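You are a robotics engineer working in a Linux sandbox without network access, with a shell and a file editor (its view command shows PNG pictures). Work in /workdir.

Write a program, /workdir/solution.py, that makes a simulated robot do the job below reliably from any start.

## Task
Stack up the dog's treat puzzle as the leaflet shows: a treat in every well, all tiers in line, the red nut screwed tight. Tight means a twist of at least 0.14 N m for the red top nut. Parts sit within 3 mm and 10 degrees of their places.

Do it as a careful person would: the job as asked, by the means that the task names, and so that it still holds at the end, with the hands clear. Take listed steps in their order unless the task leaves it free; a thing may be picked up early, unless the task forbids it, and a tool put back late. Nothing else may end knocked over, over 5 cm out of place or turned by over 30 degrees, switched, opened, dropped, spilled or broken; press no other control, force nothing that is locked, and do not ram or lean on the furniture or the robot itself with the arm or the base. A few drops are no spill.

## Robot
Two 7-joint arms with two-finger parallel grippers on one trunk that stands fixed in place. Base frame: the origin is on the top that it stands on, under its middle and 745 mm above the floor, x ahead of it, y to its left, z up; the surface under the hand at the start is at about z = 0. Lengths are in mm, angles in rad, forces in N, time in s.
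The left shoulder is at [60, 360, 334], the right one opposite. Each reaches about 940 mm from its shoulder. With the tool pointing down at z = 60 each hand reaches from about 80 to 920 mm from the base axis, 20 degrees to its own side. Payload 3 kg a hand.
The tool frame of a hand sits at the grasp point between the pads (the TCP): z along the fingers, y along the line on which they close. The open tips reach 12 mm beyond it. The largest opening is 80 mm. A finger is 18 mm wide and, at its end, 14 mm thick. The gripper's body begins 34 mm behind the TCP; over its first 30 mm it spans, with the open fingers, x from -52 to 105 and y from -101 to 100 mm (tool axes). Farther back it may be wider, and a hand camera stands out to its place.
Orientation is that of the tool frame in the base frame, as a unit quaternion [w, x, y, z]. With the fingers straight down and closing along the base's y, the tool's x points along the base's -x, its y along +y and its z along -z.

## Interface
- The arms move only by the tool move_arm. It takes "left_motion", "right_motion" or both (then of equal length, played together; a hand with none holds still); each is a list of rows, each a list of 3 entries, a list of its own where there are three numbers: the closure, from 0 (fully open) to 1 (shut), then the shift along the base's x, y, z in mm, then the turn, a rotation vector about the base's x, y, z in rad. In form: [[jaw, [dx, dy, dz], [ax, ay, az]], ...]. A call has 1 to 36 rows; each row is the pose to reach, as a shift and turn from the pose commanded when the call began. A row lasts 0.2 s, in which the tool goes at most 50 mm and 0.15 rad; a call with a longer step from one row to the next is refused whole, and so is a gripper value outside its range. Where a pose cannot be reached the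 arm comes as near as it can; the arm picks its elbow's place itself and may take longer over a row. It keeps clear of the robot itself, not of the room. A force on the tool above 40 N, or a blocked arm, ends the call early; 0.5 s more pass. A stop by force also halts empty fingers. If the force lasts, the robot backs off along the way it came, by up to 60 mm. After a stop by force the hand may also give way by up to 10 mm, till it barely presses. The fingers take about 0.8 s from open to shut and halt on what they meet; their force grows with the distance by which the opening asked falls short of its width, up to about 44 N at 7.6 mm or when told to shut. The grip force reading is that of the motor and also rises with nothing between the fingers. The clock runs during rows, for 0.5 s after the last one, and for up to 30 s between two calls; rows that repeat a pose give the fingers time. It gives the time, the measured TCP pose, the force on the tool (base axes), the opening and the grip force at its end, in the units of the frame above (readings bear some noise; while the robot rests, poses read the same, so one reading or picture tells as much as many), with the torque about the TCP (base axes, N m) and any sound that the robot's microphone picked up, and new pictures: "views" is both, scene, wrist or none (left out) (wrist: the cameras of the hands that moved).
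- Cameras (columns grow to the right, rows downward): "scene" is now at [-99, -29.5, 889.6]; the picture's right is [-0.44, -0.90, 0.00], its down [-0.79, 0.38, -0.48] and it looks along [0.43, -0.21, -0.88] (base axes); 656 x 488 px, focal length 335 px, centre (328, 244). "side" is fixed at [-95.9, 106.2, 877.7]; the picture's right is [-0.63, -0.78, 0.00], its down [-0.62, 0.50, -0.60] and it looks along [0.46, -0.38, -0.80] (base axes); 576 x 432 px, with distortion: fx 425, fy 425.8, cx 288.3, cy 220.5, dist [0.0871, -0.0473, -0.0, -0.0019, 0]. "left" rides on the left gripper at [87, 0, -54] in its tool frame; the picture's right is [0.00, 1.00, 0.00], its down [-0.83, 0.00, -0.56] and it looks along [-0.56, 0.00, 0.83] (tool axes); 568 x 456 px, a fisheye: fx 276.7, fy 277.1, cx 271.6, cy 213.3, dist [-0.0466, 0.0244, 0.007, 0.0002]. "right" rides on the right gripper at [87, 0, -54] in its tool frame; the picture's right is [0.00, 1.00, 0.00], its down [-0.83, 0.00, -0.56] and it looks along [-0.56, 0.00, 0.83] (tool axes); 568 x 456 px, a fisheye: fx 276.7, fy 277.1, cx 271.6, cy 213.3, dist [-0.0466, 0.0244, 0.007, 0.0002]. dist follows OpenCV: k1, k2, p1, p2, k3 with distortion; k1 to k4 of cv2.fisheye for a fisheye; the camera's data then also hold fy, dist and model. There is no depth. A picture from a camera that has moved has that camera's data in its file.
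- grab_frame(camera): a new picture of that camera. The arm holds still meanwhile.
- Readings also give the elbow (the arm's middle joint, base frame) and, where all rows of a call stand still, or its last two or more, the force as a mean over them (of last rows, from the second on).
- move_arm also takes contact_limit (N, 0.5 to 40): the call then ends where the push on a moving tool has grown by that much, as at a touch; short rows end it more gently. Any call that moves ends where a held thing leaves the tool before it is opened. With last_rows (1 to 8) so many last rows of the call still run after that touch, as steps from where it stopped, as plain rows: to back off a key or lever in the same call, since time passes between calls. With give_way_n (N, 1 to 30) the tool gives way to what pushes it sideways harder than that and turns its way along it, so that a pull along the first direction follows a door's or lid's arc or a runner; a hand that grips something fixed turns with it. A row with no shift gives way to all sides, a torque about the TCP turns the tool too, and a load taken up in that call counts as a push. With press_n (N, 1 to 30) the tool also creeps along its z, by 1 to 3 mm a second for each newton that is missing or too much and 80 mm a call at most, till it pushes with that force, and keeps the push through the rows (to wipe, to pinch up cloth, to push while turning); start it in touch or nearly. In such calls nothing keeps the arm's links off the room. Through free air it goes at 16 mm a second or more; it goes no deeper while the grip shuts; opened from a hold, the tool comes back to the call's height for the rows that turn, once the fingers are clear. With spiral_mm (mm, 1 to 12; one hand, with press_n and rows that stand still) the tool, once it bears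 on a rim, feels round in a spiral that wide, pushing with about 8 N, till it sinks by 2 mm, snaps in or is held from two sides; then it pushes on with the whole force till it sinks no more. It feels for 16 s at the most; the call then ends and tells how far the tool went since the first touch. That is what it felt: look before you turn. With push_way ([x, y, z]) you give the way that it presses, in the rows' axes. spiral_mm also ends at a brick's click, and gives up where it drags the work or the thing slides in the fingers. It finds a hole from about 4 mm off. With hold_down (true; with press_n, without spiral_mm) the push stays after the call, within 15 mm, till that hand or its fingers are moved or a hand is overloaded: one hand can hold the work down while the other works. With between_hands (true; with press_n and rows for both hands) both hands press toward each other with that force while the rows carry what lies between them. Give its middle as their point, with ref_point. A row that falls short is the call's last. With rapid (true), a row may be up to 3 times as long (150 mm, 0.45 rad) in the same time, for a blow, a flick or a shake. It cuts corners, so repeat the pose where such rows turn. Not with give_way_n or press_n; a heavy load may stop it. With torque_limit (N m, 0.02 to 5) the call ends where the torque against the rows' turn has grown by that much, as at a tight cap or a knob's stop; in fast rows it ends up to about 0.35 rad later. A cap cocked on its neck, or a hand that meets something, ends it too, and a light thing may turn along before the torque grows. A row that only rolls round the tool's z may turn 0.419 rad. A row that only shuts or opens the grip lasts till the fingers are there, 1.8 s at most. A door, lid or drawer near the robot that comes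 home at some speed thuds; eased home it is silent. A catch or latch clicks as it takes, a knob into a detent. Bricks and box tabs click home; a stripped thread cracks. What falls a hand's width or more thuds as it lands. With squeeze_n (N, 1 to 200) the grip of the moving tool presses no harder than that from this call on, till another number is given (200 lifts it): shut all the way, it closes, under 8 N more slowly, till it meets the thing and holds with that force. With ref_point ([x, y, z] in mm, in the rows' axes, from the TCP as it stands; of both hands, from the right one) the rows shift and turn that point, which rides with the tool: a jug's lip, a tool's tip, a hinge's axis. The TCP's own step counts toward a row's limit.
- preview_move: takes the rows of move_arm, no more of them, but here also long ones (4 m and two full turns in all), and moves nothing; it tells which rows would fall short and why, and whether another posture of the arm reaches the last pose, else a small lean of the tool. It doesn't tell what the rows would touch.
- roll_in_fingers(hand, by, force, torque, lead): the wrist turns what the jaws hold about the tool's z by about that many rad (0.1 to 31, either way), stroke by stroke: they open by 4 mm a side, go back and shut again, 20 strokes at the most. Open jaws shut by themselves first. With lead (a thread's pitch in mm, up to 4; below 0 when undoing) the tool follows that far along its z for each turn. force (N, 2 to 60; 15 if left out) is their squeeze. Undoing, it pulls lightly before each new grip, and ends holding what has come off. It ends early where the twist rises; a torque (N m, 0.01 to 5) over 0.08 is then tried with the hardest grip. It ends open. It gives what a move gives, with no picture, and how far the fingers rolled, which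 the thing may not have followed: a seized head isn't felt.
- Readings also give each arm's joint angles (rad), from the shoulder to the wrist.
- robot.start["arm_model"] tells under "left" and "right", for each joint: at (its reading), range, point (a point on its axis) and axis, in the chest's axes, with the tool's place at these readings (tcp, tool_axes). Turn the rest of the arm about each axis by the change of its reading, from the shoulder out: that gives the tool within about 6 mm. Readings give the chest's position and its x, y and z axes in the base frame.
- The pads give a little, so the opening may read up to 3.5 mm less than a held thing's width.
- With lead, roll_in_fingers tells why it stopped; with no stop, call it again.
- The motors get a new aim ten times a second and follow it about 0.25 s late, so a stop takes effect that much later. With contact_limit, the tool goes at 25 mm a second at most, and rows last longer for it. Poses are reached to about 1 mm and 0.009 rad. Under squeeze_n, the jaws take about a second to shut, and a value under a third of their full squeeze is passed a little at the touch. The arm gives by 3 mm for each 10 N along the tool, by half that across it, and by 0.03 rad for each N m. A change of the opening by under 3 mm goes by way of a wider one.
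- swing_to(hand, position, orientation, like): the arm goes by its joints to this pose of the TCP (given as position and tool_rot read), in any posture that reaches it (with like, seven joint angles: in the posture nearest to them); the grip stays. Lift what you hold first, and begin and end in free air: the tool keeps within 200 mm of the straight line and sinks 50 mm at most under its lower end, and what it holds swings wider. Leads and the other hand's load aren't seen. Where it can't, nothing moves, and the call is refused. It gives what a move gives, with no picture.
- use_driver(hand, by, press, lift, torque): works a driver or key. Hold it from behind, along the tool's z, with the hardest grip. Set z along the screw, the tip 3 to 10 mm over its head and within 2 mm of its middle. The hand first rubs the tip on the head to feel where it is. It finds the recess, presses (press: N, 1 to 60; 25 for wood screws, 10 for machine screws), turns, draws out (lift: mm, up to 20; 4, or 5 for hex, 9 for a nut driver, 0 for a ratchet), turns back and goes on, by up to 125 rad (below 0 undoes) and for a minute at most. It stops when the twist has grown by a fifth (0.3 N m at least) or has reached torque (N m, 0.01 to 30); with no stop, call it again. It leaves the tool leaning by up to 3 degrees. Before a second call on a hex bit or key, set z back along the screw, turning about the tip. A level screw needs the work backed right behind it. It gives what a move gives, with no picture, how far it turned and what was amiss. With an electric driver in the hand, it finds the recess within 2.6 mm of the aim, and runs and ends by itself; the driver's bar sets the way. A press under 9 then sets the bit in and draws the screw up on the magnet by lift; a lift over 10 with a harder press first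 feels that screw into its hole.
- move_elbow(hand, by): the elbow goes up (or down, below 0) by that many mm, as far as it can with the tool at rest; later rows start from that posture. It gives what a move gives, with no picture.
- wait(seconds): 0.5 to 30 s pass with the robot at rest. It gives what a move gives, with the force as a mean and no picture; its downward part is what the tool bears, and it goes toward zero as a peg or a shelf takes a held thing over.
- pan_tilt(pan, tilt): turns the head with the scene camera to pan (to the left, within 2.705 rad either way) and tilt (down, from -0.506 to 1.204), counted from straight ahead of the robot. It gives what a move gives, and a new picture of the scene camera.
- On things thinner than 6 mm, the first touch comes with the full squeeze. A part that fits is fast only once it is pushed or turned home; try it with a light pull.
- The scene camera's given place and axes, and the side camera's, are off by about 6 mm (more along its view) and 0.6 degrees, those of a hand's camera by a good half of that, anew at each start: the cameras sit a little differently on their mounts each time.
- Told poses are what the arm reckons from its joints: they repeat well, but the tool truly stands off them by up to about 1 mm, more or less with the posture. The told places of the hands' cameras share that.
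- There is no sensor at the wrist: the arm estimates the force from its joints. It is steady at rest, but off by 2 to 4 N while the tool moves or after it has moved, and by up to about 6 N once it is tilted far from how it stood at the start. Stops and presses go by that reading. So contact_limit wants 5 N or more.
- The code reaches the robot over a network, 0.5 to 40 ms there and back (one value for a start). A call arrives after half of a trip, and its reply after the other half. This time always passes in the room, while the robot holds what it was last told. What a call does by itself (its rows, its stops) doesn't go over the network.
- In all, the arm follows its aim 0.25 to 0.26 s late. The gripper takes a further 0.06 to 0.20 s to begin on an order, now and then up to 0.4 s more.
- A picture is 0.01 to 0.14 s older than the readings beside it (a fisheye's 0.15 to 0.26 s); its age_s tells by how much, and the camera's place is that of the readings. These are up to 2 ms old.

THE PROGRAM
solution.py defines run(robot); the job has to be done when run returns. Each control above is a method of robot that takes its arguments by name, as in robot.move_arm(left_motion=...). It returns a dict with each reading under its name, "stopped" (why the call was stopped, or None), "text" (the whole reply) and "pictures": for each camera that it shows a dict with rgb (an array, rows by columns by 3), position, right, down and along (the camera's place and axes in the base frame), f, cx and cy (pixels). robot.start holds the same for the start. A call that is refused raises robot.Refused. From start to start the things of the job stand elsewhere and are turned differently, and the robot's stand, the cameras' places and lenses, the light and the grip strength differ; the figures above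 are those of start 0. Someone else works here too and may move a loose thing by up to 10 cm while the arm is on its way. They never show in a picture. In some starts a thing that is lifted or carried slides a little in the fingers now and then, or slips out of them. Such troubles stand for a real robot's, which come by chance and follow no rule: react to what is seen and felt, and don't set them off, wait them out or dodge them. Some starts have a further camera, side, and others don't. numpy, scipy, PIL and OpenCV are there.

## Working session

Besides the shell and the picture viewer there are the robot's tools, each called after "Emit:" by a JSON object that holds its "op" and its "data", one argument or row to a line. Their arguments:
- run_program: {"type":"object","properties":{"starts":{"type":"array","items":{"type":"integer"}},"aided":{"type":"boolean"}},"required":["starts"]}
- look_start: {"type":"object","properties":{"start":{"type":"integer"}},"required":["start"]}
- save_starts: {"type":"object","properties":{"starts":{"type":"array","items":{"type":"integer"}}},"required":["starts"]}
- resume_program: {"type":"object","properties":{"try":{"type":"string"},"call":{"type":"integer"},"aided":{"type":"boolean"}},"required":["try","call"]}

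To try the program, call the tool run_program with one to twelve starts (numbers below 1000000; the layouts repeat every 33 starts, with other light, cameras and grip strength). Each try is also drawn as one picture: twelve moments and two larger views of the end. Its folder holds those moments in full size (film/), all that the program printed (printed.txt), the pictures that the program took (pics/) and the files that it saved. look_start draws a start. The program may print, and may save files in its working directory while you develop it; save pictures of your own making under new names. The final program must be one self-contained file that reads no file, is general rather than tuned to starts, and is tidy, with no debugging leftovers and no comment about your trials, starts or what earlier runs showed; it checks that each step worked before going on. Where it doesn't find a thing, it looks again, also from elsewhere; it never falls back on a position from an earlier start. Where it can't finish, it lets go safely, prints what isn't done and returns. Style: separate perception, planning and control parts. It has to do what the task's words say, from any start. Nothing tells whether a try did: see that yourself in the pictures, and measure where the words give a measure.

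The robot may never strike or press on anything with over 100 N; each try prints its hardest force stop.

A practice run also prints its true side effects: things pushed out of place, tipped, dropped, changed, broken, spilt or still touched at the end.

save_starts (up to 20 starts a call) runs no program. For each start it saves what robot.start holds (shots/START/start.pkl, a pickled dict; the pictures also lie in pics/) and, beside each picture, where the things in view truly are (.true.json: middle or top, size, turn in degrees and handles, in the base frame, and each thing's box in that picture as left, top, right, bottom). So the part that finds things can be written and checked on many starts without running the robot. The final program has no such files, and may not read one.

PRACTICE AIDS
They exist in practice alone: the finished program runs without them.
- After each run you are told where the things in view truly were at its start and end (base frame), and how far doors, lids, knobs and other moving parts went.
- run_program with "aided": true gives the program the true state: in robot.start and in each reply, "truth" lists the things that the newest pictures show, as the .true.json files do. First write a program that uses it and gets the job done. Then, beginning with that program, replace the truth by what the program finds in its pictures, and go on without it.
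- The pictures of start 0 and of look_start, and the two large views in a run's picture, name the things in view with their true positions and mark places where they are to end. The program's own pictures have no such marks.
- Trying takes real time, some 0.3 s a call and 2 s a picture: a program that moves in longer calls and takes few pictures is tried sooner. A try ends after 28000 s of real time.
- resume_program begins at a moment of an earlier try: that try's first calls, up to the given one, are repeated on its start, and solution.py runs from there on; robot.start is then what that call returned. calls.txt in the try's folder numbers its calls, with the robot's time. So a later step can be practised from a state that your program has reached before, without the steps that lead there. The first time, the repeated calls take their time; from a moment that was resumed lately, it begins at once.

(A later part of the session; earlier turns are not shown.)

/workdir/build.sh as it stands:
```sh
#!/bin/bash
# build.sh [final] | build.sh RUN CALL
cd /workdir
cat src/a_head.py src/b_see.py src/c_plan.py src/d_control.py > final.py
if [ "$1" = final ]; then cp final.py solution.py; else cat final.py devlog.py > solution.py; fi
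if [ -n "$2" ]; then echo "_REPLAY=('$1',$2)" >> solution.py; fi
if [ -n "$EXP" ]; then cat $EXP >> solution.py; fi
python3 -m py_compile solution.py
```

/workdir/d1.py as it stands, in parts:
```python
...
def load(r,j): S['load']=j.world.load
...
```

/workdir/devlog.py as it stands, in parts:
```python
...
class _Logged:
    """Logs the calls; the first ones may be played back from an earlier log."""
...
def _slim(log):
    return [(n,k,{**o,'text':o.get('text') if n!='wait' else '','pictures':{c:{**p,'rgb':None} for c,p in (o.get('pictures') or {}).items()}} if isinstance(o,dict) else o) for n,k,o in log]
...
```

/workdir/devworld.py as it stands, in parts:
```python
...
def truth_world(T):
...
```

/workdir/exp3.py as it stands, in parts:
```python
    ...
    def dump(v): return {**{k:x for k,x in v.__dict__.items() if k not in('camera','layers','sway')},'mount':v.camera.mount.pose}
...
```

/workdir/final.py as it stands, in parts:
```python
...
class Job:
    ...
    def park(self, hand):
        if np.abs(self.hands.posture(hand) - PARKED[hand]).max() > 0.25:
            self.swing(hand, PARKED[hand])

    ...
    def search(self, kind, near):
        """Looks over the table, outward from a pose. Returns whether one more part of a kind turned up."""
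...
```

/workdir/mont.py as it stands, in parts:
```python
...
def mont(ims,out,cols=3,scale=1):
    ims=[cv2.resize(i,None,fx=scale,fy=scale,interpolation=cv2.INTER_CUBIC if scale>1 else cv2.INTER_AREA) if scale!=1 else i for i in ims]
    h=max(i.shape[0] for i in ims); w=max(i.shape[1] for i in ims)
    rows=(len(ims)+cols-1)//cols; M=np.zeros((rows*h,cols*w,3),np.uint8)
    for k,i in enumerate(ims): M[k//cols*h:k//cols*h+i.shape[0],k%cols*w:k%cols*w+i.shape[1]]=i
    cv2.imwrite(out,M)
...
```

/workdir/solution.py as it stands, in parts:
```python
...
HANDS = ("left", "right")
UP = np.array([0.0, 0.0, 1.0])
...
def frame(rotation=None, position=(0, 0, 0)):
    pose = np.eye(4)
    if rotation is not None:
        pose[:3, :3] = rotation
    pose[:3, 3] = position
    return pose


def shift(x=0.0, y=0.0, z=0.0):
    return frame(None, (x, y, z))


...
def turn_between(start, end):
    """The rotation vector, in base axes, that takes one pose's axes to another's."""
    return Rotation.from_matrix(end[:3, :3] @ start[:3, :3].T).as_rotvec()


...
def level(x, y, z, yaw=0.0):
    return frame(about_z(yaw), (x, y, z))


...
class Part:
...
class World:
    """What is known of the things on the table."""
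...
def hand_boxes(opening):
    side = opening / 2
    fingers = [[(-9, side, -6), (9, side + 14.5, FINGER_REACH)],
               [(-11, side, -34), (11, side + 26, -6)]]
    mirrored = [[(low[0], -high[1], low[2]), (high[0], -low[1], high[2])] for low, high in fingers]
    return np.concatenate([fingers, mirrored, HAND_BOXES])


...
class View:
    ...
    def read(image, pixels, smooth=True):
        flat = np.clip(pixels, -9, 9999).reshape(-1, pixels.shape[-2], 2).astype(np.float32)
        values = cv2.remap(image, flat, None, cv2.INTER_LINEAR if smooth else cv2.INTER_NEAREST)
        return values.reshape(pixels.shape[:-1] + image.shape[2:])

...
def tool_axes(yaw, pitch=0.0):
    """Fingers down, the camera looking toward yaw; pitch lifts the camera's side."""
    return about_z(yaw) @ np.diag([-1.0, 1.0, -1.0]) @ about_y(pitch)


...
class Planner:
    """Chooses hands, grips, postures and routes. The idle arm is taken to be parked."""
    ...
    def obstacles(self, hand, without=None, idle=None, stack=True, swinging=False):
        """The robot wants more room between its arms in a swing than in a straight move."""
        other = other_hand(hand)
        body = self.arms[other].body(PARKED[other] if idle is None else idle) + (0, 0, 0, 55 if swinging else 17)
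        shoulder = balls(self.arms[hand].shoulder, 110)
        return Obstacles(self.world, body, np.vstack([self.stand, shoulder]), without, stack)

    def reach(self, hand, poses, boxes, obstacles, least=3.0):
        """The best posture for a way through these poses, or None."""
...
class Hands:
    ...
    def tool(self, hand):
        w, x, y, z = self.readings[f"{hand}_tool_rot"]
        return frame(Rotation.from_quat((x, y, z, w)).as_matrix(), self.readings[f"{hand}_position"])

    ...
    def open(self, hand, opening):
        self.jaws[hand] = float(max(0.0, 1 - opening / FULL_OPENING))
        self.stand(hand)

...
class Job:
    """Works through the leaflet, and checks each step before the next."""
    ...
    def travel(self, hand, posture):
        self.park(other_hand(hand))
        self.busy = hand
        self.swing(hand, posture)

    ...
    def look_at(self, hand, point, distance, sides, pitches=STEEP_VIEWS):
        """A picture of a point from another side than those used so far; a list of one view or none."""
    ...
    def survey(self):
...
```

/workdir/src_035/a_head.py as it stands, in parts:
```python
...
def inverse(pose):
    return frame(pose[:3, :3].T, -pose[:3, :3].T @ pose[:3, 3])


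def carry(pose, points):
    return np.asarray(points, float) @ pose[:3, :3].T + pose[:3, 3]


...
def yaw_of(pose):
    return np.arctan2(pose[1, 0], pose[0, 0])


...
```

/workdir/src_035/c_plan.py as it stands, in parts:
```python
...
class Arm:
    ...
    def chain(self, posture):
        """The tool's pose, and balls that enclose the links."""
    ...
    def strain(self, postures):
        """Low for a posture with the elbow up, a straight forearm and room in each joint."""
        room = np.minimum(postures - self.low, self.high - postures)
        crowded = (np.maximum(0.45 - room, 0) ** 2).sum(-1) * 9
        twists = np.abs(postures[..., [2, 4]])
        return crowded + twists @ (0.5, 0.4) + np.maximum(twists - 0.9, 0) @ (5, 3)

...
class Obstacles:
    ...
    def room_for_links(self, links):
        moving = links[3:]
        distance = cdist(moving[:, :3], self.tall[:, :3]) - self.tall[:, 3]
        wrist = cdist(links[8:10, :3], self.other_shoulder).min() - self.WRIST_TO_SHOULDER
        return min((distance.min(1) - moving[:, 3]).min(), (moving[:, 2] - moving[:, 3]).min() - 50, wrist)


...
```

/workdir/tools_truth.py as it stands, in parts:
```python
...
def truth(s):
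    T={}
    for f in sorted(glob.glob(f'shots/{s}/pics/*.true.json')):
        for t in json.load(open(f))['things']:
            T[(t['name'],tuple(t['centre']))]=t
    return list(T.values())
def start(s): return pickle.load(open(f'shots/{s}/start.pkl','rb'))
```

```bash
cd /workdir; sed -n 80,120p devlog.py; cat exp4.py; cat > exp6.py <<'EOF'

def run(robot):
    import pickle
    job=Job(robot); job.survey(); H=job.hands; P=job.planner; W=job.world
    C=np.array([60,-360,0.]); out=[]; views=[]
    for p,d in (((130,-330,30),230),((130,-330,30),230),((130,-330,30),230),((100,-280,30),230),((150,-380,30),230)):
        views+=job.look_at('left',np.array(p,float),d,globals().setdefault('_S',[]),(0,17,34))
    for hand in HANDS:
      for ang in ((20,55,90) if hand=='left' else (0,40,80)):
        a=np.radians(ang); u=np.array([np.cos(a),np.sin(a),0])
        for yawoff,pitch,roll in ((0,-30,0),(0,-15,0),(180,15,0),(180,30,0),(180,48,0),(0,0,0),(180,60,0)):
            R=tool_axes(a+np.radians(yawoff),np.radians(pitch))
            if (R[:,2]@u)>0.01: R=tool_axes(a+np.radians(yawoff),-np.radians(pitch))
            top=frame(R,C+u*215+UP*130)
            r=P.reach(hand,[top],hand_boxes(40),P.obstacles(hand,swinging=True),least=15)
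            if r is None: print(hand,ang,yawoff,pitch,'no reach'); continue
            try: job.travel(hand,r.posture); H.open(hand,40)
            except Exception as e: print(hand,ang,yawoff,pitch,e); continue
            A=H.tool(hand); rs=[170,150]+list(range(140,55,-4))
            poses=[frame(R,C+u*x+UP*25) for x in rs]
            t=robot.preview_move(**{hand+'_motion':[[.5,(G-A)[:3,3].tolist(),turn_between(A,G).tolist()] for G in poses]})
            out.append((hand,ang,yawoff,pitch,R,rs,t)); print(hand,ang,yawoff,pitch,t['text'][:200].replace('\n',' '))
    pickle.dump(out,open('probe.pkl','wb'))
    pickle.dump([(v.told,v.pose,v.focal,v.centre,v.fisheye,v.rgb) for v in views],open('views.pkl','wb'))
EOF
./build.sh final; cat exp6.py >> solution.py
```

```text
    if _EXP: _EXP(r)
    if _REPLAY: r.log[0][1]['before']=[_REPLAY[0]]+replay[0][1].get('before',[])
    try: _run(r)
    finally:
        if type(robot).__name__!='Off': _pickle.dump(_slim(r.log),open('log.pkl','wb'))
        if type(robot).__name__!='Off': open('trace.txt','w').write('\n'.join(_TRACE)+'\n')
        print(*filter(None,_SHORT))
        import resource; print('MB',resource.getrusage(0).ru_maxrss//1024,'real',round(_time.time()-t),'s; cpu',round(_time.process_time()),'calls',len(r.log))

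def run(robot):
    import re
    j=Job(robot); H=j.hands
    j.world=find_stage(next(H.head_pictures())); j.planner=P=Planner(robot.start,j.world)
    j.park('right'); j.park('left'); c=np.array((60,-360,0.)); b=np.array((286,-336,0.))
    def pv(hand,poses):
        A=H.tool(hand); return robot.preview_move(**{hand+'_motion':[[.5,(G-A)[:3,3].tolist(),turn_between(A,G).tolist()] for G in poses]})['text']
    def short(t):
        m=re.search(r'\(row (\d+): ([^;]*); short by ([\d.]+) mm',t); return (int(m[1]),m[2][-22:],float(m[3])) if m else None
    for yaw in np.radians((-70,20,110)):
        T=frame(tool_axes(yaw),b+(70,0,190)); r=P.reach('left',[T],hand_boxes(45),P.obstacles('left'))
        if r is None: print('none'); continue
        PARKED['right'][0]=-1.2; j.travel('left',r.posture); H.open('left',45)
        for q1 in (-1.2,-1.6,-2.0):
            PARKED['right'][0]=q1; j.swing('right',PARKED['right'].copy()); out=[]
            for z in (144,185):
                poses=[frame(tool_axes(yaw),b+(x,0,z)) for x in np.arange(70,-106,-5)]
                s=short(pv('left',poses)); x=s and 75-5*s[0]+s[2]
                q=s and P.arms['left'].nearest(frame(tool_axes(yaw),b+(x,0,z)),H.posture('left'))
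                out.append((z,s and (round(x),s[1],q is not None and round(P.obstacles('left').room_for_links(P.arms['left'].chain(q)[1])))))
            print(round(np.degrees(yaw)),q1,out)
    PARKED['right'][0]=-1.2; j.park('left'); j.swing('right',PARKED['right'].copy())
    for yaw in np.radians((-90,0,90,180)):
        T=frame(tool_axes(yaw),b+(110,0,190)); r=P.reach('right',[T],hand_boxes(45),P.obstacles('right'))
        if r is None: print('none'); continue
        j.travel('right',r.posture); t=pv('right',[frame(tool_axes(yaw),b+(x,0,144)) for x in np.arange(110,-1,-5)]); print('right',round(np.degrees(yaw)),short(t),t[-200:].replace('\n',' '))
```

Emit:
{"op": "resume_program", "data": {
  "try": "035_start122",
  "call": 0
}}

```text
refused: call: 1 to 333 in that try
```

Emit:
{"op": "resume_program", "data": {
  "try": "035_start122",
  "call": 319
}}

```text
start 122: the program crashed; ended at 453 s after 0 calls; force stops 0; side effects: none; picture: runs/037_start122/film.png
truly, at the start (base frame, mm): teal puzzle tier middle [611.0, -358.0, 21.0], turned -112.0 degrees; orange puzzle tier middle [283.0, -35.0, 21.0], turned -135.0 degrees; purple puzzle tier middle [219.0, 28.0, 21.0], turned -135.0 degrees; yellow puzzle cover middle [516.0, -269.0, 17.0], turned -135.0 degrees; round dog treat middle [108.0, -224.0, 8.0], turned 169.0 degrees; round dog treat middle [393.0, -127.0, 18.0], turned -53.0 degrees; round dog treat middle [90.0, -93.0, 18.0], turned 22.0 degrees; round dog treat middle [512.0, -146.0, 18.0], turned -108.0 degrees; round dog treat middle [192.0, -264.0, 8.0], turned -129.0 degrees; round dog treat middle [418.0, -33.0, 18.0], turned 156.0 degrees; round dog treat middle [121.0, 45.0, 8.0], turned 6.0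 degrees; round dog treat middle [483.0, -209.0, 18.0], turned -83.0 degrees; red top nut middle [289.0, -366.0, 11.0], turned 70.0 degrees; puzzle leaflet middle [594.0, -28.0, 133.0], turned -45.0 degrees; white toy board middle [364.0, -187.0, 5.0], turned -45.0 degrees; puzzle base middle [322.0, -230.0, 74.0], turned -45.0 degrees
truly, at the end (base frame, mm): teal puzzle tier middle [322.0, -230.0, 55.0], turned 135.0 degrees; orange puzzle tier middle [322.0, -230.0, 77.0], turned -45.0 degrees; purple puzzle tier middle [321.0, -230.0, 99.0], turned -46.0 degrees; yellow puzzle cover middle [516.0, -269.0, 17.0], turned -135.0 degrees; round dog treat middle [284.0, -192.0, 78.0], turned -178.0 degrees; round dog treat middle [360.0, -267.0, 34.0], turned 128.0 degrees; round dog treat middle [359.0, -268.0, 78.0], turned 24.0 degrees; round dog treat middle [361.0, -267.0, 56.0], turned 133.0 degrees; round dog treat middle [127.0, -327.0, 8.0], turned -110.0 degrees; round dog treat middle [285.0, -193.0, 56.0], turned 21.0 degrees; round dog treat middle [358.0, -267.0, 100.0], turned 157.0 degrees; round dog treat middle [284.0, -191.0, 34.0], turned 53.0 degrees; red top nut middle [289.0, -366.0, 11.0], turned 70.0 degrees; puzzle base middle [322.0, -230.0, 74.0], turned -45.0 degrees; white toy board middle [364.0, -187.0, 5.0], turned -45.0 degrees; puzzle leaflet middle [594.0, -28.0, 133.0], turned -45.0 degrees
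Traceback (most recent call last):
  File "solution.py", line 2379, in run
    job=Job(robot); job.survey(); H=job.hands; P=job.planner; W=job.world
                    ~~~~~~~~~~^^
  File "solution.py", line 1975, in survey
    for head_view in self.hands.head_pictures():
                     ~~~~~~~~~~~~~~~~~~~~~~~~^^
  File "solution.py", line 1841, in head_pictures
    yield View(self.robot.start["pictures"]["scene"], self.cameras["scene"])
               ~~~~~~~~~~~~~~~~~~~~~~~~~~~~^^^^^^^^^
KeyError: 'scene'
```

```bash
cd /workdir; python3 - <<'EOF'
s=open('exp6.py').read()
s=s.replace("job=Job(robot); job.survey(); H=job.hands; P=job.planner; W=job.world","""job=Job(robot); H=job.hands; y=np.radians(-45); job.world=W=World(level(364,-187,10,y),level(322,-230,10,y),level(594,-28,0,y)@shift(y=-96.5))
    W.parts=[Part(k,level(322,-230,z,y),True) for k,z in (('teal',55),('orange',77),('purple',99))]+[Part('red',level(289,-366,11)),Part('yellow',level(516,-269,17,-3*np.pi/4))]
    job.planner=P=Planner(robot.start,W)""")
open('exp6.py','w').write(s)
EOF
./build.sh final; cat exp6.py >> solution.py
```

```text
(no output)
```

Emit:
{"op": "resume_program", "data": {
  "try": "035_start122",
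  "call": 319
}}

```text
start 122: the program ran to its end; ended at 595 s after 91 calls; force stops 0; side effects: pressed on fridge fridge door with the arm or base; picture: runs/038_start122/film.png
truly, at the start (base frame, mm): teal puzzle tier middle [611.0, -358.0, 21.0], turned -112.0 degrees; orange puzzle tier middle [283.0, -35.0, 21.0], turned -135.0 degrees; purple puzzle tier middle [219.0, 28.0, 21.0], turned -135.0 degrees; yellow puzzle cover middle [516.0, -269.0, 17.0], turned -135.0 degrees; round dog treat middle [108.0, -224.0, 8.0], turned 169.0 degrees; round dog treat middle [393.0, -127.0, 18.0], turned -53.0 degrees; round dog treat middle [90.0, -93.0, 18.0], turned 22.0 degrees; round dog treat middle [512.0, -146.0, 18.0], turned -108.0 degrees; round dog treat middle [192.0, -264.0, 8.0], turned -129.0 degrees; round dog treat middle [418.0, -33.0, 18.0], turned 156.0 degrees; round dog treat middle [121.0, 45.0, 8.0], turned 6.0 degrees; round dog treat middle [483.0, -209.0, 18.0], turned -83.0 degrees; red top nut middle [289.0, -366.0, 11.0], turned 70.0 degrees; puzzle leaflet middle [594.0, -28.0, 133.0], turned -45.0 degrees; white toy board middle [364.0, -187.0, 5.0], turned -45.0 degrees; puzzle base middle [322.0, -230.0, 74.0], turned -45.0 degrees
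truly, at the end (base frame, mm): teal puzzle tier middle [322.0, -230.0, 55.0], turned 135.0 degrees; orange puzzle tier middle [322.0, -230.0, 77.0], turned -45.0 degrees; purple puzzle tier middle [321.0, -230.0, 99.0], turned -46.0 degrees; yellow puzzle cover middle [516.0, -269.0, 17.0], turned -135.0 degrees; round dog treat middle [127.0, -327.0, 8.0], turned -110.0 degrees; round dog treat middle [358.0, -267.0, 100.0], turned 157.0 degrees; red top nut middle [289.0, -366.0, 11.0], turned 70.0 degrees; puzzle base middle [322.0, -230.0, 74.0], turned -45.0 degrees; white toy board middle [364.0, -187.0, 5.0], turned -45.0 degrees; puzzle leaflet middle [594.0, -28.0, 133.0], turned -45.0 degrees
14, 15, 16, 17, 18, 19, 20, 21, 22, 23, 24 (row 2: the arm would meet the robot's body; short by 12.0 mm and 0.0 rad; no clear p
left 90 0 -15 left hand would fall short: row 1, 2, 3, 4, 5, 6, 7, 8, 9, 10, 11, 12, 13, 14, 15, 16, 17, 18, 19, 20, 21, 22, 23, 24 (row 1: the arm would meet the robot's body; short by 44.0 mm and 0.0 rad; no clea
left 90 180 15 left hand would fall short: row 4, 5, 6, 7, 8, 9, 10, 11, 12, 13, 14, 15, 16, 17, 18, 19, 20, 21, 22, 23, 24 (row 4: the arm would meet the robot's body; short by 6.0 mm and 0.0 rad; no clear posture 
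left 90 180 30 no reach
left 90 180 48 no reach
left 90 0 0 left hand would fall short: row 1, 2, 3, 4, 5, 6, 7, 8, 9, 10, 11, 12, 13, 14, 15, 16, 17, 18, 19, 20, 21, 22, 23, 24 (row 1: the arm would meet the robot's body; short by 79.0 mm and 0.0 rad; no clea
left 90 180 60 no reach
right 0 0 -30 right hand would fall short: row 2, 3, 4, 5, 6, 7, 8, 9, 10, 11, 12, 13, 14, 15, 16, 17, 18, 19, 20, 21, 22, 23, 24 (row 2: joint 4 at its end (1 is at the shoulder); short by 20.0 mm and 0.0 rad; no 
right 0 0 -15 no reach
right 0 180 15 no reach
right 0 180 30 right hand would fall short: row 3, 4, 5, 6, 7, 8, 9, 10, 11, 12, 13, 14, 15, 16, 17, 18, 19, 20, 21, 22, 23, 24 (row 3: joint 4, 7 at its end (1 is at the shoulder); short by 10.0 mm and 0.035 rad; n
right 0 180 48 right hand would fall short: row 13, 14, 15, 16, 17, 18, 19, 20, 21, 22, 23, 24 (row 13: the arm would meet the robot's body; short by 7.0 mm and 0.0 rad; no clear posture reaches the last pose from h
right 0 0 0 no reach
right 0 180 60 right hand would fall short: row 13, 14, 15, 16, 17, 18, 19, 20, 21, 22, 23, 24 (row 13: the arm would meet the robot's body; short by 5.0 mm and 0.0 rad; no clear posture reaches the last pose from h
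right 40 0 -30 right hand would fall short: row 2, 3, 4, 5, 6, 7, 8, 9, 10, 11, 12, 13, 14, 15, 16, 17, 18, 19, 20, 21, 22, 23, 24 (row 2: joint 4 at its end (1 is at the shoulder); short by 17.0 mm and 0.0 rad; no 
right 40 0 -15 no reach
right 40 180 15 no reach
right 40 180 30 right hand would fall short: row 3, 4, 5, 6, 7, 8, 9, 10, 11, 12, 13, 14, 15, 16, 17, 18, 19, 20, 21, 22, 23, 24 (row 3: joint 4, 7 at its end (1 is at the shoulder); short by 10.0 mm and 0.017 rad; n
right 40 180 48 no reach
right 40 0 0 no reach
right 40 180 60 no reach
right 80 0 -30 no reach
right 80 0 -15 no reach
right 80 180 15 no reach
right 80 180 30 no reach
right 80 180 48 no reach
right 80 0 0 no reach
right 80 180 60 no reach
```

```bash
cd /workdir; python3 - <<'EOF'
import pickle,re
for hand,ang,yo,pitch,R,rs,t in pickle.load(open('runs/038_start122/probe.pkl','rb')):
    m=re.search(r'\(row (\d+): ([^;]*); short by ([\d.]+) mm',t['text'])
    print(hand,ang,yo,pitch,m and (rs[int(m[1])-1]+float(m[3]),m[2][-25:]))
print(t.keys()); print(t['text'])
EOF
grep -v "would fall" runs/038_start122/printed.txt | grep -v "^right" ; sed -n '320,$p' runs/038_start122/calls.txt | tr '\n' ';'
```

```text
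left 20 180 15 (142.0, "uld meet the robot's body")
left 20 0 0 (249.0, "uld meet the robot's body")
left 55 0 -30 (165.0, "uld meet the robot's body")
left 55 0 -15 (215.0, "uld meet the robot's body")
left 55 180 15 (144.0, "uld meet the robot's body")
left 55 180 30 (128.0, "uld meet the robot's body")
left 55 180 48 (107.0, "uld meet the robot's body")
left 55 0 0 (251.0, "uld meet the robot's body")
left 90 0 -30 (162.0, "uld meet the robot's body")
left 90 0 -15 (214.0, "uld meet the robot's body")
left 90 180 15 (142.0, "uld meet the robot's body")
left 90 0 0 (249.0, "uld meet the robot's body")
right 0 0 -30 (170.0, 'nd (1 is at the shoulder)')
right 0 180 30 (150.0, 'nd (1 is at the shoulder)')
right 0 180 48 (107.0, "uld meet the robot's body")
right 0 180 60 (105.0, "uld meet the robot's body")
right 40 0 -30 (167.0, 'nd (1 is at the shoulder)')
right 40 180 30 (150.0, 'nd (1 is at the shoulder)')
dict_keys(['stopped', 'text', 'right hand would fall short', 'pictures'])
right hand would fall short: row 3, 4, 5, 6, 7, 8, 9, 10, 11, 12, 13, 14, 15, 16, 17, 18, 19, 20, 21, 22, 23, 24 (row 3: joint 4, 7 at its end (1 is at the shoulder); short by 10.0 mm and 0.017 rad; no clear posture reaches the last pose from here)
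left 20 0 -30 no reach
left 20 0 -15 no reach
left 20 180 30 no reach
left 20 180 48 no reach
left 20 180 60 no reach
left 55 180 60 the left arm finds no way to its goal
left 90 180 30 no reach
left 90 180 48 no reach
left 90 180 60 no reach
320 455.1 s swing_to;321 456.6 s move_arm;322 460.6 s move_arm;323 460.6 s preview_move;324 462.0 s move_arm;325 467.4 s swing_to;326 468.5 s move_arm;327 469.2 s move_arm;328 469.3 s preview_move;329 470.6 s move_arm;330 473.3 s swing_to;331 474.5 s move_arm;332 475.2 s move_arm;333 475.2 s preview_move;334 476.2 s move_arm;335 478.8 s swing_to;336 479.8 s move_arm;337 480.5 s move_arm;338 480.5 s preview_move;339 485.6 s swing_to;340 486.6 s move_arm;341 487.4 s move_arm;342 487.4 s preview_move;343 488.4 s move_arm;344 490.7 s swing_to;345 491.7 s move_arm;346 492.4 s move_arm;347 492.4 s preview_move;348 493.4 s move_arm;349 495.6 s swing_to;350 496.6 s move_arm;351 497.3 s move_arm;352 497.3 s preview_move;353 499.0 s move_arm;354 502.3 s swing_to;355 506.6 s swing_to;356 507.6 s move_arm;357 508.3 s move_arm;358 508.3 s preview_move;359 511.2 s move_arm;360 516.0 s swing_to;361 520.2 s swing_to;362 522.0 s move_arm;363 523.3 s move_arm;364 526.7 s swing_to;365 528.3 s move_arm;366 529.0 s move_arm;367 529.1 s preview_move;368 531.9 s swing_to;369 532.9 s move_arm;370 533.6 s move_arm;371 533.6 s preview_move;372 538.3 s swing_to;373 539.5 s move_arm;374 540.3 s move_arm;375 540.3 s preview_move;376 541.4 s move_arm;377 546.8 s swing_to;378 548.5 s move_arm;379 549.2 s move_arm;380 549.3 s preview_move;381 553.7 s swing_to;382 554.6 s move_arm;383 558.4 s swing_to;384 559.4 s move_arm;385 559.4 s preview_move;386 560.4 s move_arm;387 565.4 s swing_to;388 566.3 s move_arm;389 567.0 s move_arm;390 567.0 s preview_move;391 568.0 s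 move_arm;392 570.1 s swing_to;393 571.0 s move_arm;394 571.8 s move_arm;395 571.8 s preview_move;396 573.5 s move_arm;397 577.0 s swing_to;398 577.9 s move_arm;399 578.6 s move_arm;400 578.7 s preview_move;401 580.2 s move_arm;402 585.3 s swing_to;403 586.6 s move_arm;404 587.4 s move_arm;405 587.4 s preview_move;406 588.6 s move_arm;407 593.5 s swing_to;408 594.6 s move_arm;409 595.4 s move_arm;410 595.4 s preview_move;
```

View /workdir/runs/038_start122/film.png

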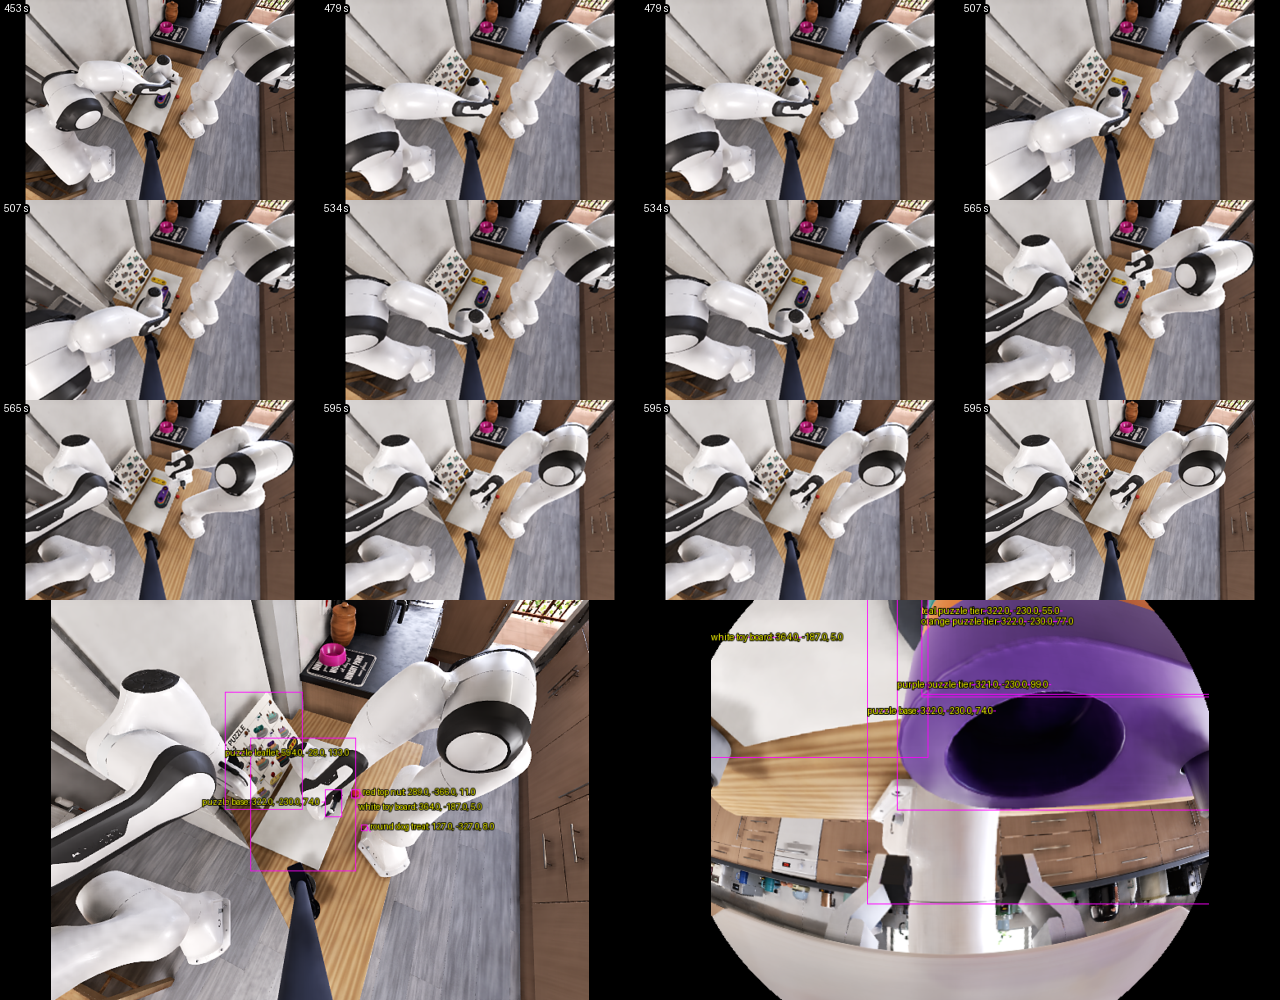

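```bash
cd /workdir; python3 - <<'EOF'
s=open('exp6.py').read()
s=s.replace("def run(robot):\n    import pickle","def run(robot):\n    robot=_Logged(robot)\n    try: probe(robot)\n    finally: _pickle.dump(_slim(robot.log),open('log.pkl','wb'))\ndef probe(robot):\n    import pickle")
s=s.replace("for hand in HANDS:","for hand in HANDS[:1]:").replace("; print(hand,ang,yawoff,pitch,t['text'][:200].replace('\\n',' '))","; print(len(robot.log),hand,ang,yawoff,pitch)")
s=s.replace("    pickle.dump(out,","    job.park('left')\n    pickle.dump(out,")
open('exp6.py','w').write(s)
EOF
EXP=exp6.py ./build.sh
```

```text
(no output)
```

Emit:
{"op": "resume_program", "data": {
  "try": "035_start122",
  "call": 319
}}

```text
start 122: the program ran to its end; ended at 554 s after 63 calls; force stops 0; side effects: none; picture: runs/039_start122/film.png
truly, at the start (base frame, mm): teal puzzle tier middle [611.0, -358.0, 21.0], turned -112.0 degrees; orange puzzle tier middle [283.0, -35.0, 21.0], turned -135.0 degrees; purple puzzle tier middle [219.0, 28.0, 21.0], turned -135.0 degrees; yellow puzzle cover middle [516.0, -269.0, 17.0], turned -135.0 degrees; round dog treat middle [108.0, -224.0, 8.0], turned 169.0 degrees; round dog treat middle [393.0, -127.0, 18.0], turned -53.0 degrees; round dog treat middle [90.0, -93.0, 18.0], turned 22.0 degrees; round dog treat middle [512.0, -146.0, 18.0], turned -108.0 degrees; round dog treat middle [192.0, -264.0, 8.0], turned -129.0 degrees; round dog treat middle [418.0, -33.0, 18.0], turned 156.0 degrees; round dog treat middle [121.0, 45.0, 8.0], turned 6.0 degrees; round dog treat middle [483.0, -209.0, 18.0], turned -83.0 degrees; red top nut middle [289.0, -366.0, 11.0], turned 70.0 degrees; puzzle leaflet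 middle [594.0, -28.0, 133.0], turned -45.0 degrees; white toy board middle [364.0, -187.0, 5.0], turned -45.0 degrees; puzzle base middle [322.0, -230.0, 74.0], turned -45.0 degrees
truly, at the end (base frame, mm): teal puzzle tier middle [322.0, -230.0, 55.0], turned 135.0 degrees; orange puzzle tier middle [322.0, -230.0, 77.0], turned -45.0 degrees; purple puzzle tier middle [321.0, -230.0, 99.0], turned -46.0 degrees; yellow puzzle cover middle [516.0, -269.0, 17.0], turned -135.0 degrees; round dog treat middle [127.0, -327.0, 8.0], turned -110.0 degrees; round dog treat middle [358.0, -267.0, 100.0], turned 157.0 degrees; red top nut middle [289.0, -366.0, 11.0], turned 70.0 degrees
left 20 0 -30 no reach
left 20 0 -15 no reach
5 left 20 180 15
left 20 180 30 no reach
left 20 180 48 no reach
10 left 20 0 0
left 20 180 60 no reach
15 left 55 0 -30
20 left 55 0 -15
24 left 55 180 15
29 left 55 180 30
34 left 55 180 48
40 left 55 0 0
   !43 move_arm stopped in row 2 (left hand): the arm was blocked (forearm on something outside); the commanded pose is now th
left 55 180 60 the left arm finds no way to its goal
49 left 90 0 -30
53 left 90 0 -15
57 left 90 180 15
left 90 180 30 no reach
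left 90 180 48 no reach
62 left 90 0 0
left 90 180 60 no reach
```

```bash
cd /workdir; cat > y6.py <<'EOF'
import sys,time,pickle,numpy as np
for f in ('src/a_head.py','src/c_plan.py','devworld.py','dbgplan.py'): exec(compile(open(f).read(),f,'exec'))
from tools_truth import truth,start
np.set_printoptions(precision=2,suppress=True,linewidth=200)
w=truth_world(truth(23)); w.parts=[]
P=Planner(start(23),w); arm=P.arms['left']; O=P.obstacles('left')
L=pickle.load(open('runs/039_start122/log.pkl','rb'))
for k in range(38,47):
    n,a,o=L[k]
    if 'left_joint angles' not in o: continue
    q=np.array(o['left_joint angles']); T,B=arm.chain(q)
    print(k,n,a.get('like') and np.array(a['like']),q,T[:3,3].round(),'strain %.1f'%arm.strain(q),'links %.0f'%O.room_for_links(B),o['stopped'])
    if k in (41,42,43): print(carry(inverse(w.leaflet),B[4:,:3]).round().tolist(), o['left_elbow'], o['left_wrist_force'])
print(L[43][1])
EOF
python3 y6.py
```

```text
38 move_arm None [ 2.23  0.53 -0.88  2.16  0.63  0.73  1.89] [ 183. -184.  130.] strain 1.3 links 14 None
40 move_arm None [ 2.38  0.37 -1.01  2.41  0.57  0.61  1.88] [ 183. -113.  130.] strain 1.9 links 42 None
41 swing_to [-0.11 -0.43  1.49  2.44  0.59  0.83  1.73] [-0.12 -0.43  1.49  2.44  0.59  0.83  1.72] [ 152. -103.  210.] strain 4.0 links 41 None
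[[-640.0, -118.0, 645.0], [-690.0, -193.0, 604.0], [-547.0, -221.0, 601.0], [-452.0, -237.0, 514.0], [-339.0, -205.0, 417.0], [-355.0, -304.0, 417.0], [-260.0, -268.0, 442.0], [-260.0, -268.0, 372.0]] [-55.0, 263.9, 624.0] [1.1, -1.8, 1.2]
42 swing_to [-0.33  1.22  1.07  2.59 -0.9  -0.06 -0.89] [-0.33  1.22  1.07  2.58 -0.92 -0.05 -0.87] [ 183. -114.  131.] strain 1.8 links 22 None
[[-466.0, 265.0, 364.0], [-436.0, 217.0, 446.0], [-361.0, 169.0, 330.0], [-347.0, 59.0, 261.0], [-303.0, -38.0, 152.0], [-360.0, -86.0, 218.0], [-264.0, -57.0, 247.0], [-254.0, -117.0, 212.0]] [377.1, 393.0, 405.1] [2.5, 0.3, -0.6]
43 move_arm None [-0.3   1.23  1.07  2.56 -0.91 -0.05 -0.86] [ 181. -124.  130.] strain 1.8 links 24 stopped in row 2 (left hand): the arm was blocked (forearm on something outside); the commanded pose is now the measured one
[[-457.0, 258.0, 362.0], [-428.0, 210.0, 445.0], [-352.0, 161.0, 329.0], [-339.0, 51.0, 261.0], [-296.0, -46.0, 152.0], [-353.0, -94.0, 217.0], [-257.0, -66.0, 246.0], [-247.0, -126.0, 211.0]] [377.9, 382.2, 403.1] [1.3, -1.2, -0.1]
44 move_arm None [-0.44  1.17  1.31  2.62 -0.85  0.07 -0.77] [ 182. -124.  211.] strain 3.0 links 28 None
45 swing_to [-0.12  0.16  1.39  2.62 -0.72 -0.01 -2.76] [-0.11  0.17  1.38  2.61 -0.78  0.   -2.71] [ 130. -145.  210.] strain 3.4 links 42 None
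46 move_arm None [ 0.88  0.32  0.5   2.36 -2.01  0.03 -1.39] [  59. -145.  130.] strain 4.4 links 28 None
{'left_motion': [[0.5, [0.259466907737405, -34.89115523893339, -0.19999999999991758], [-0.0008589335026900819, 0.002052559826306121, 0.0022197052175969632]], [0.5, [0.51893381547481, -69.78231047786679, -0.39999999999983515], [-0.0017178670053801639, 0.004105119652612242, 0.0044394104351939264]]]}
```

```bash
cd /workdir; cat > solution.py <<'EOF'
def run(robot):
    for pan,tilt in ((0.6,1.0),(0.9,0.6),(1.6,1.0),(0.3,0.3),(2.5,0.9),(-1.6,0.9),(-2.6,0.9)):
        robot.pan_tilt(pan=pan,tilt=tilt)
EOF
```

```text
(no output)
```

Emit:
{"op": "resume_program", "data": {
  "try": "035_start122",
  "call": 319
}}

```text
start 122: the program ran to its end; ended at 468 s after 7 calls; force stops 0; side effects: none; picture: runs/040_start122/film.png
truly, at the start (base frame, mm): teal puzzle tier middle [611.0, -358.0, 21.0], turned -112.0 degrees; orange puzzle tier middle [283.0, -35.0, 21.0], turned -135.0 degrees; purple puzzle tier middle [219.0, 28.0, 21.0], turned -135.0 degrees; yellow puzzle cover middle [516.0, -269.0, 17.0], turned -135.0 degrees; round dog treat middle [108.0, -224.0, 8.0], turned 169.0 degrees; round dog treat middle [393.0, -127.0, 18.0], turned -53.0 degrees; round dog treat middle [90.0, -93.0, 18.0], turned 22.0 degrees; round dog treat middle [512.0, -146.0, 18.0], turned -108.0 degrees; round dog treat middle [192.0, -264.0, 8.0], turned -129.0 degrees; round dog treat middle [418.0, -33.0, 18.0], turned 156.0 degrees; round dog treat middle [121.0, 45.0, 8.0], turned 6.0 degrees; round dog treat middle [483.0, -209.0, 18.0], turned -83.0 degrees; red top nut middle [289.0, -366.0, 11.0], turned 70.0 degrees; puzzle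 leaflet middle [594.0, -28.0, 133.0], turned -45.0 degrees; white toy board middle [364.0, -187.0, 5.0], turned -45.0 degrees; puzzle base middle [322.0, -230.0, 74.0], turned -45.0 degrees
truly, at the end (base frame, mm): teal puzzle tier middle [322.0, -230.0, 55.0], turned 135.0 degrees; orange puzzle tier middle [322.0, -230.0, 77.0], turned -45.0 degrees; purple puzzle tier middle [321.0, -230.0, 99.0], turned -46.0 degrees; yellow puzzle cover middle [516.0, -269.0, 17.0], turned -135.0 degrees; round dog treat middle [127.0, -327.0, 8.0], turned -110.0 degrees; round dog treat middle [358.0, -267.0, 100.0], turned 157.0 degrees; red top nut middle [289.0, -366.0, 11.0], turned 70.0 degrees; puzzle base middle [322.0, -230.0, 74.0], turned -45.0 degrees; white toy board middle [364.0, -187.0, 5.0], turned -45.0 degrees; puzzle leaflet middle [594.0, -28.0, 133.0], turned -45.0 degrees
```

```bash
cd /workdir; ./build.sh final; ls runs/040_start122/pics | tail -16; cat > y7.py <<'EOF'
import sys,json,glob,numpy as np,cv2
for f in ('src/a_head.py','src/c_plan.py','devworld.py'): exec(compile(open(f).read(),f,'exec'))
from tools_truth import truth
from mont import mont
w=truth_world(truth(23)); ims=[]
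for f in sorted(glob.glob('runs/040_start122/pics/*scene.json'))[-7:][:4]:
    d=json.load(open(f)); im=cv2.imread(f[:-4]+'png'); im=cv2.resize(im,None,fx=1.3,fy=1.3)
    R=np.array([d['right'],d['down'],d['along']]); 
    def pr(P):
        l=(carry(w.leaflet,P)-d['position'])@R.T
        return ((l[:,:2]/l[:,2:]*d['f']+(d['cx'],d['cy']))*1.3)[l[:,2]>50]
    for z,col in ((-745,(0,0,255)),(0,(0,200,0)),(360,(255,0,0))):
        for y in (225,320):
            for p in pr([(x,y,z) for x in range(-1000,600,50)]): cv2.circle(im,tuple(np.int32(p)),2 if y==225 else 3,col,-1 if y==320 else 1)
        for p in pr([(-350,320,z),(-450,320,z)]): cv2.circle(im,tuple(np.int32(p)),6,col,1)
    ims.append(im)
mont(ims,'v/m.png',2)
EOF
python3 y7.py
```

```text
360_left.json
360_left.png
361_scene.json
361_scene.png
362_scene.json
362_scene.png
363_scene.json
363_scene.png
364_scene.json
364_scene.png
365_scene.json
365_scene.png
366_scene.json
366_scene.png
367_scene.json
367_scene.png
```

View /workdir/v/m.png

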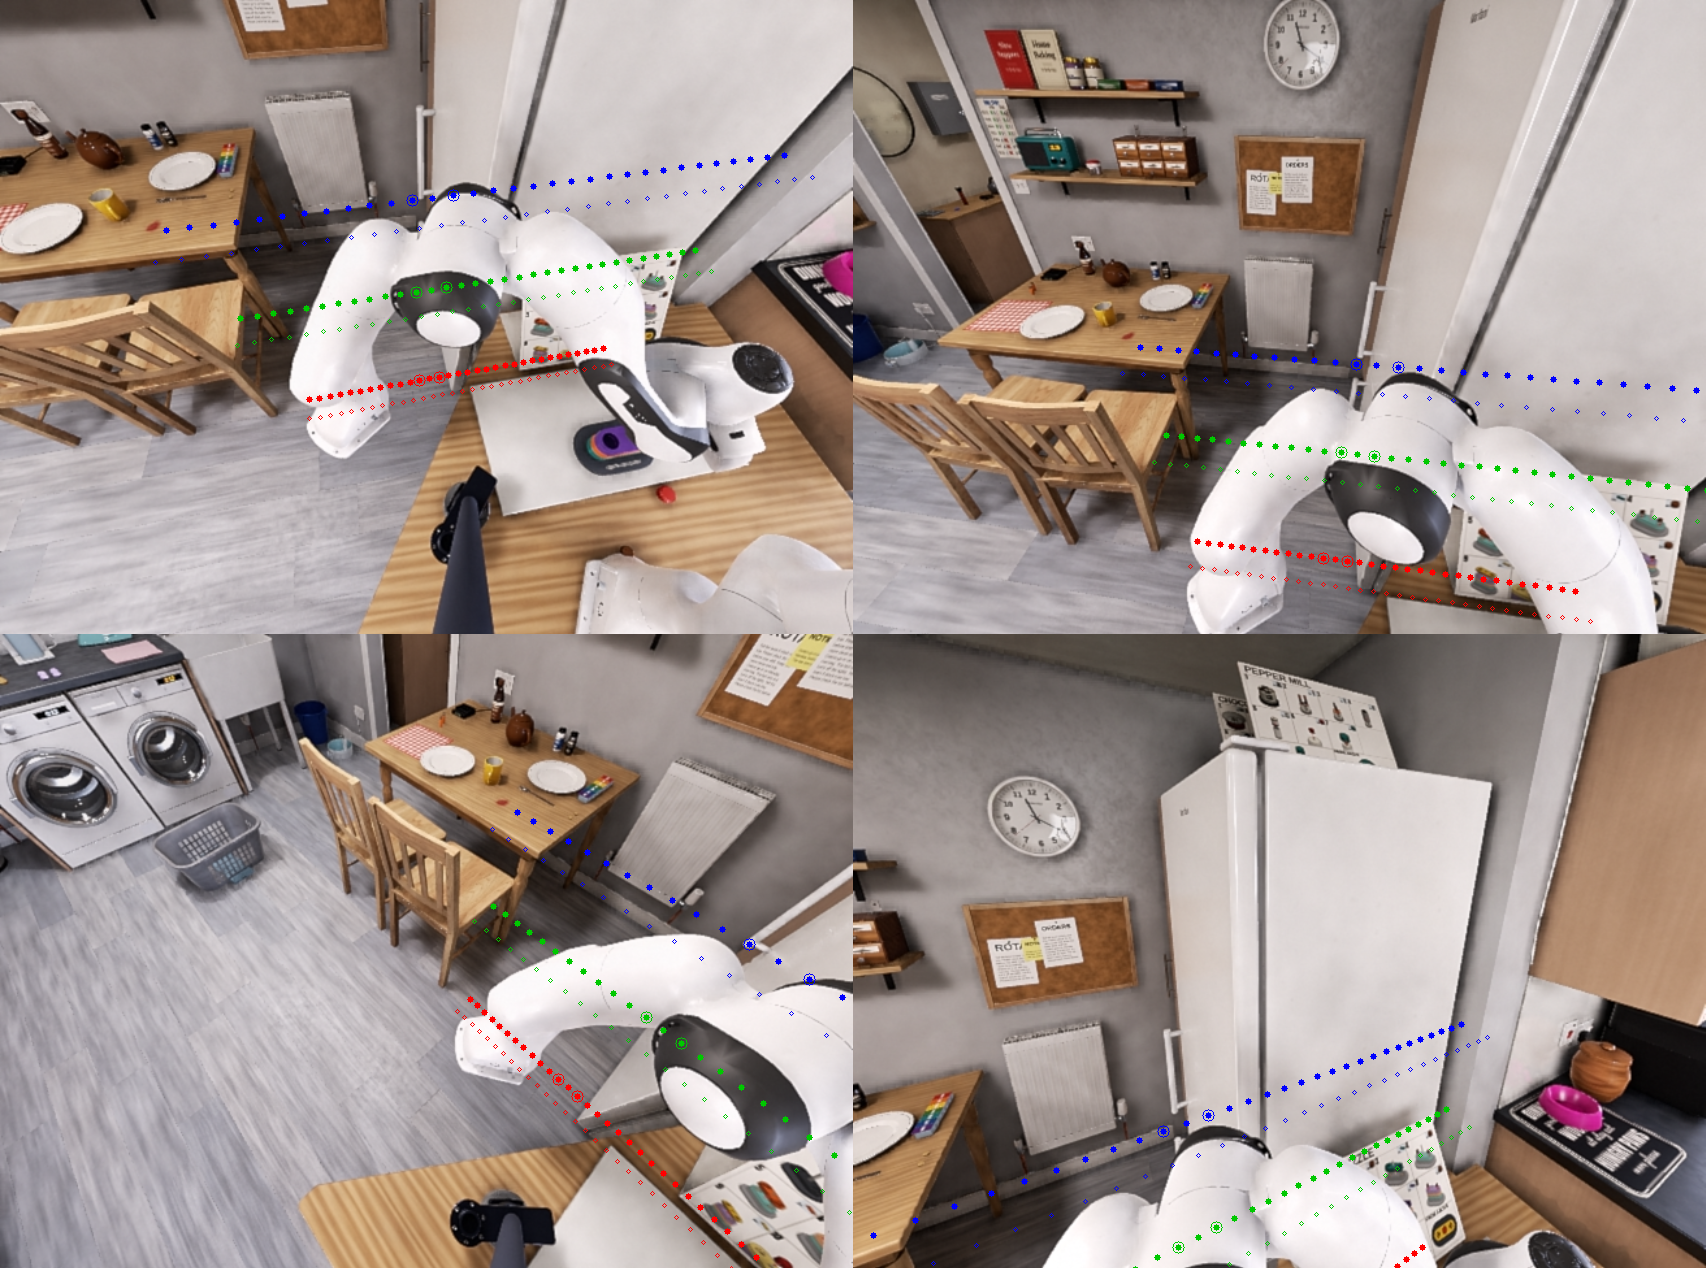

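```bash
cd /workdir; cat > y8.py <<'EOF'
import sys,json,glob,numpy as np,cv2
for f in ('src/a_head.py','src/c_plan.py','devworld.py'): exec(compile(open(f).read(),f,'exec'))
from tools_truth import truth
np.set_printoptions(precision=2,suppress=True,linewidth=200)
w=truth_world(truth(23))
F=sorted(glob.glob('runs/040_start122/pics/*scene.json'))[-7:]
def ray(k,u,v):
    d=json.load(open(F[k])); u=(u-853*(k%2))/1.3; v=(v-634*(k//2))/1.3
    r=np.array(d['along'])+np.array(d['right'])*(u-d['cx'])/d['f']+np.array(d['down'])*(v-d['cy'])/d['f']
    return carry(inverse(w.leaflet),d['position']), w.leaflet[:3,:3].T@r
for z in (-745,-700,-650):
    o,r=ray(2,578,1122); print(z,o+r*(z-o[2])/r[2])
for k,u,v in ((3,1228,752),(3,1240,1120),(0,515,0),(0,480,180),(3,1262,757),(3,1490,783)):
    o,r=ray(k,u,v); print([(o+r*(y-o[1])/r[1]).round() for y in (200,225,250)])
for s in range(33):
    W=truth_world(truth(s)); print(s,(inverse(W.leaflet)@W.board)[:2,3].round(),W.leaflet[:2,3].round(),np.degrees(yaw_of(W.leaflet)).round(),end=' | ')
EOF
python3 y8.py
```

```text
-745 [-290.41  232.38 -745.  ]
-700 [-299.07  215.94 -700.  ]
-650 [-308.69  197.68 -650.  ]
[array([-312.,  200., 1086.]), array([-303.,  225., 1092.]), array([-294.,  250., 1099.])]
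[array([-317.,  200.,  433.]), array([-308.,  225.,  408.]), array([-299.,  250.,  383.])]
[array([-324.,  200.,  745.]), array([-314.,  225.,  738.]), array([-304.,  250.,  731.])]
[array([-334.,  200.,  485.]), array([-325.,  225.,  467.]), array([-316.,  250.,  448.])]
[array([-258.,  200., 1085.]), array([-246.,  225., 1092.]), array([-235.,  250., 1098.])]
[array([ 305.,  200., 1091.]), array([ 343.,  225., 1097.]), array([ 382.,  250., 1104.])]
0 [ -59. -182.] [ 571. -136.] -45.0 | 1 [ -86. -184.] [ 592. -157.] -46.0 | 2 [ -49. -178.] [ 561. -132.] -45.0 | 3 [ -53. -183.] [ 567. -131.] -45.0 | 4 [ -49. -178.] [ 561. -132.] -45.0 | 5 [ -49. -178.] [ 561. -132.] -45.0 | 6 [ -49. -178.] [ 561. -132.] -45.0 | 7 [ -82. -177.] [ 581. -150.] -43.0 | 8 [ -60. -187.] [ 575. -133.] -45.0 | 9 [ -49. -178.] [ 561. -132.] -45.0 | 10 [ -45. -179.] [ 560. -131.] -46.0 | 11 [ -49. -178.] [ 561. -132.] -45.0 | 12 [ -49. -178.] [ 561. -132.] -45.0 | 13 [ -49. -178.] [ 561. -132.] -45.0 | 14 [ -49. -178.] [ 561. -132.] -45.0 | 15 [ -49. -178.] [ 561. -132.] -45.0 | 16 [ -49. -178.] [ 561. -132.] -45.0 | 17 [ -49. -178.] [ 561. -132.] -45.0 | 18 [ -49. -178.] [ 561. -132.] -45.0 | 19 [ -84. -181.] [ 589. -157.] -46.0 | 20 [ -49. -178.] [ 561. -132.] -45.0 | 21 [ -49. -178.] [ 561. -132.] -45.0 | 22 [ -61. -177.] [ 565. -136.] -43.0 | 23 [ -50. -179.] [526. -96.] -45.0 | 24 [ -49. -178.] [ 561. -132.] -45.0 | 25 [ -49. -178.] [ 561. -132.] -45.0 | 26 [ -52. -182.] [ 568. -137.] -47.0 | 27 [ -49. -178.] [ 561. -132.] -45.0 | 28 [ -78. -182.] [ 583. -146.] -44.0 | 29 [ -62. -181.] [ 503. -212.] -46.0 | 30 [ -53. -182.] [ 569. -138.] -47.0 | 31 [ -49. -178.] [ 561. -132.] -45.0 | 32 [ -49. -178.] [ 561. -132.] -45.0 | 
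```

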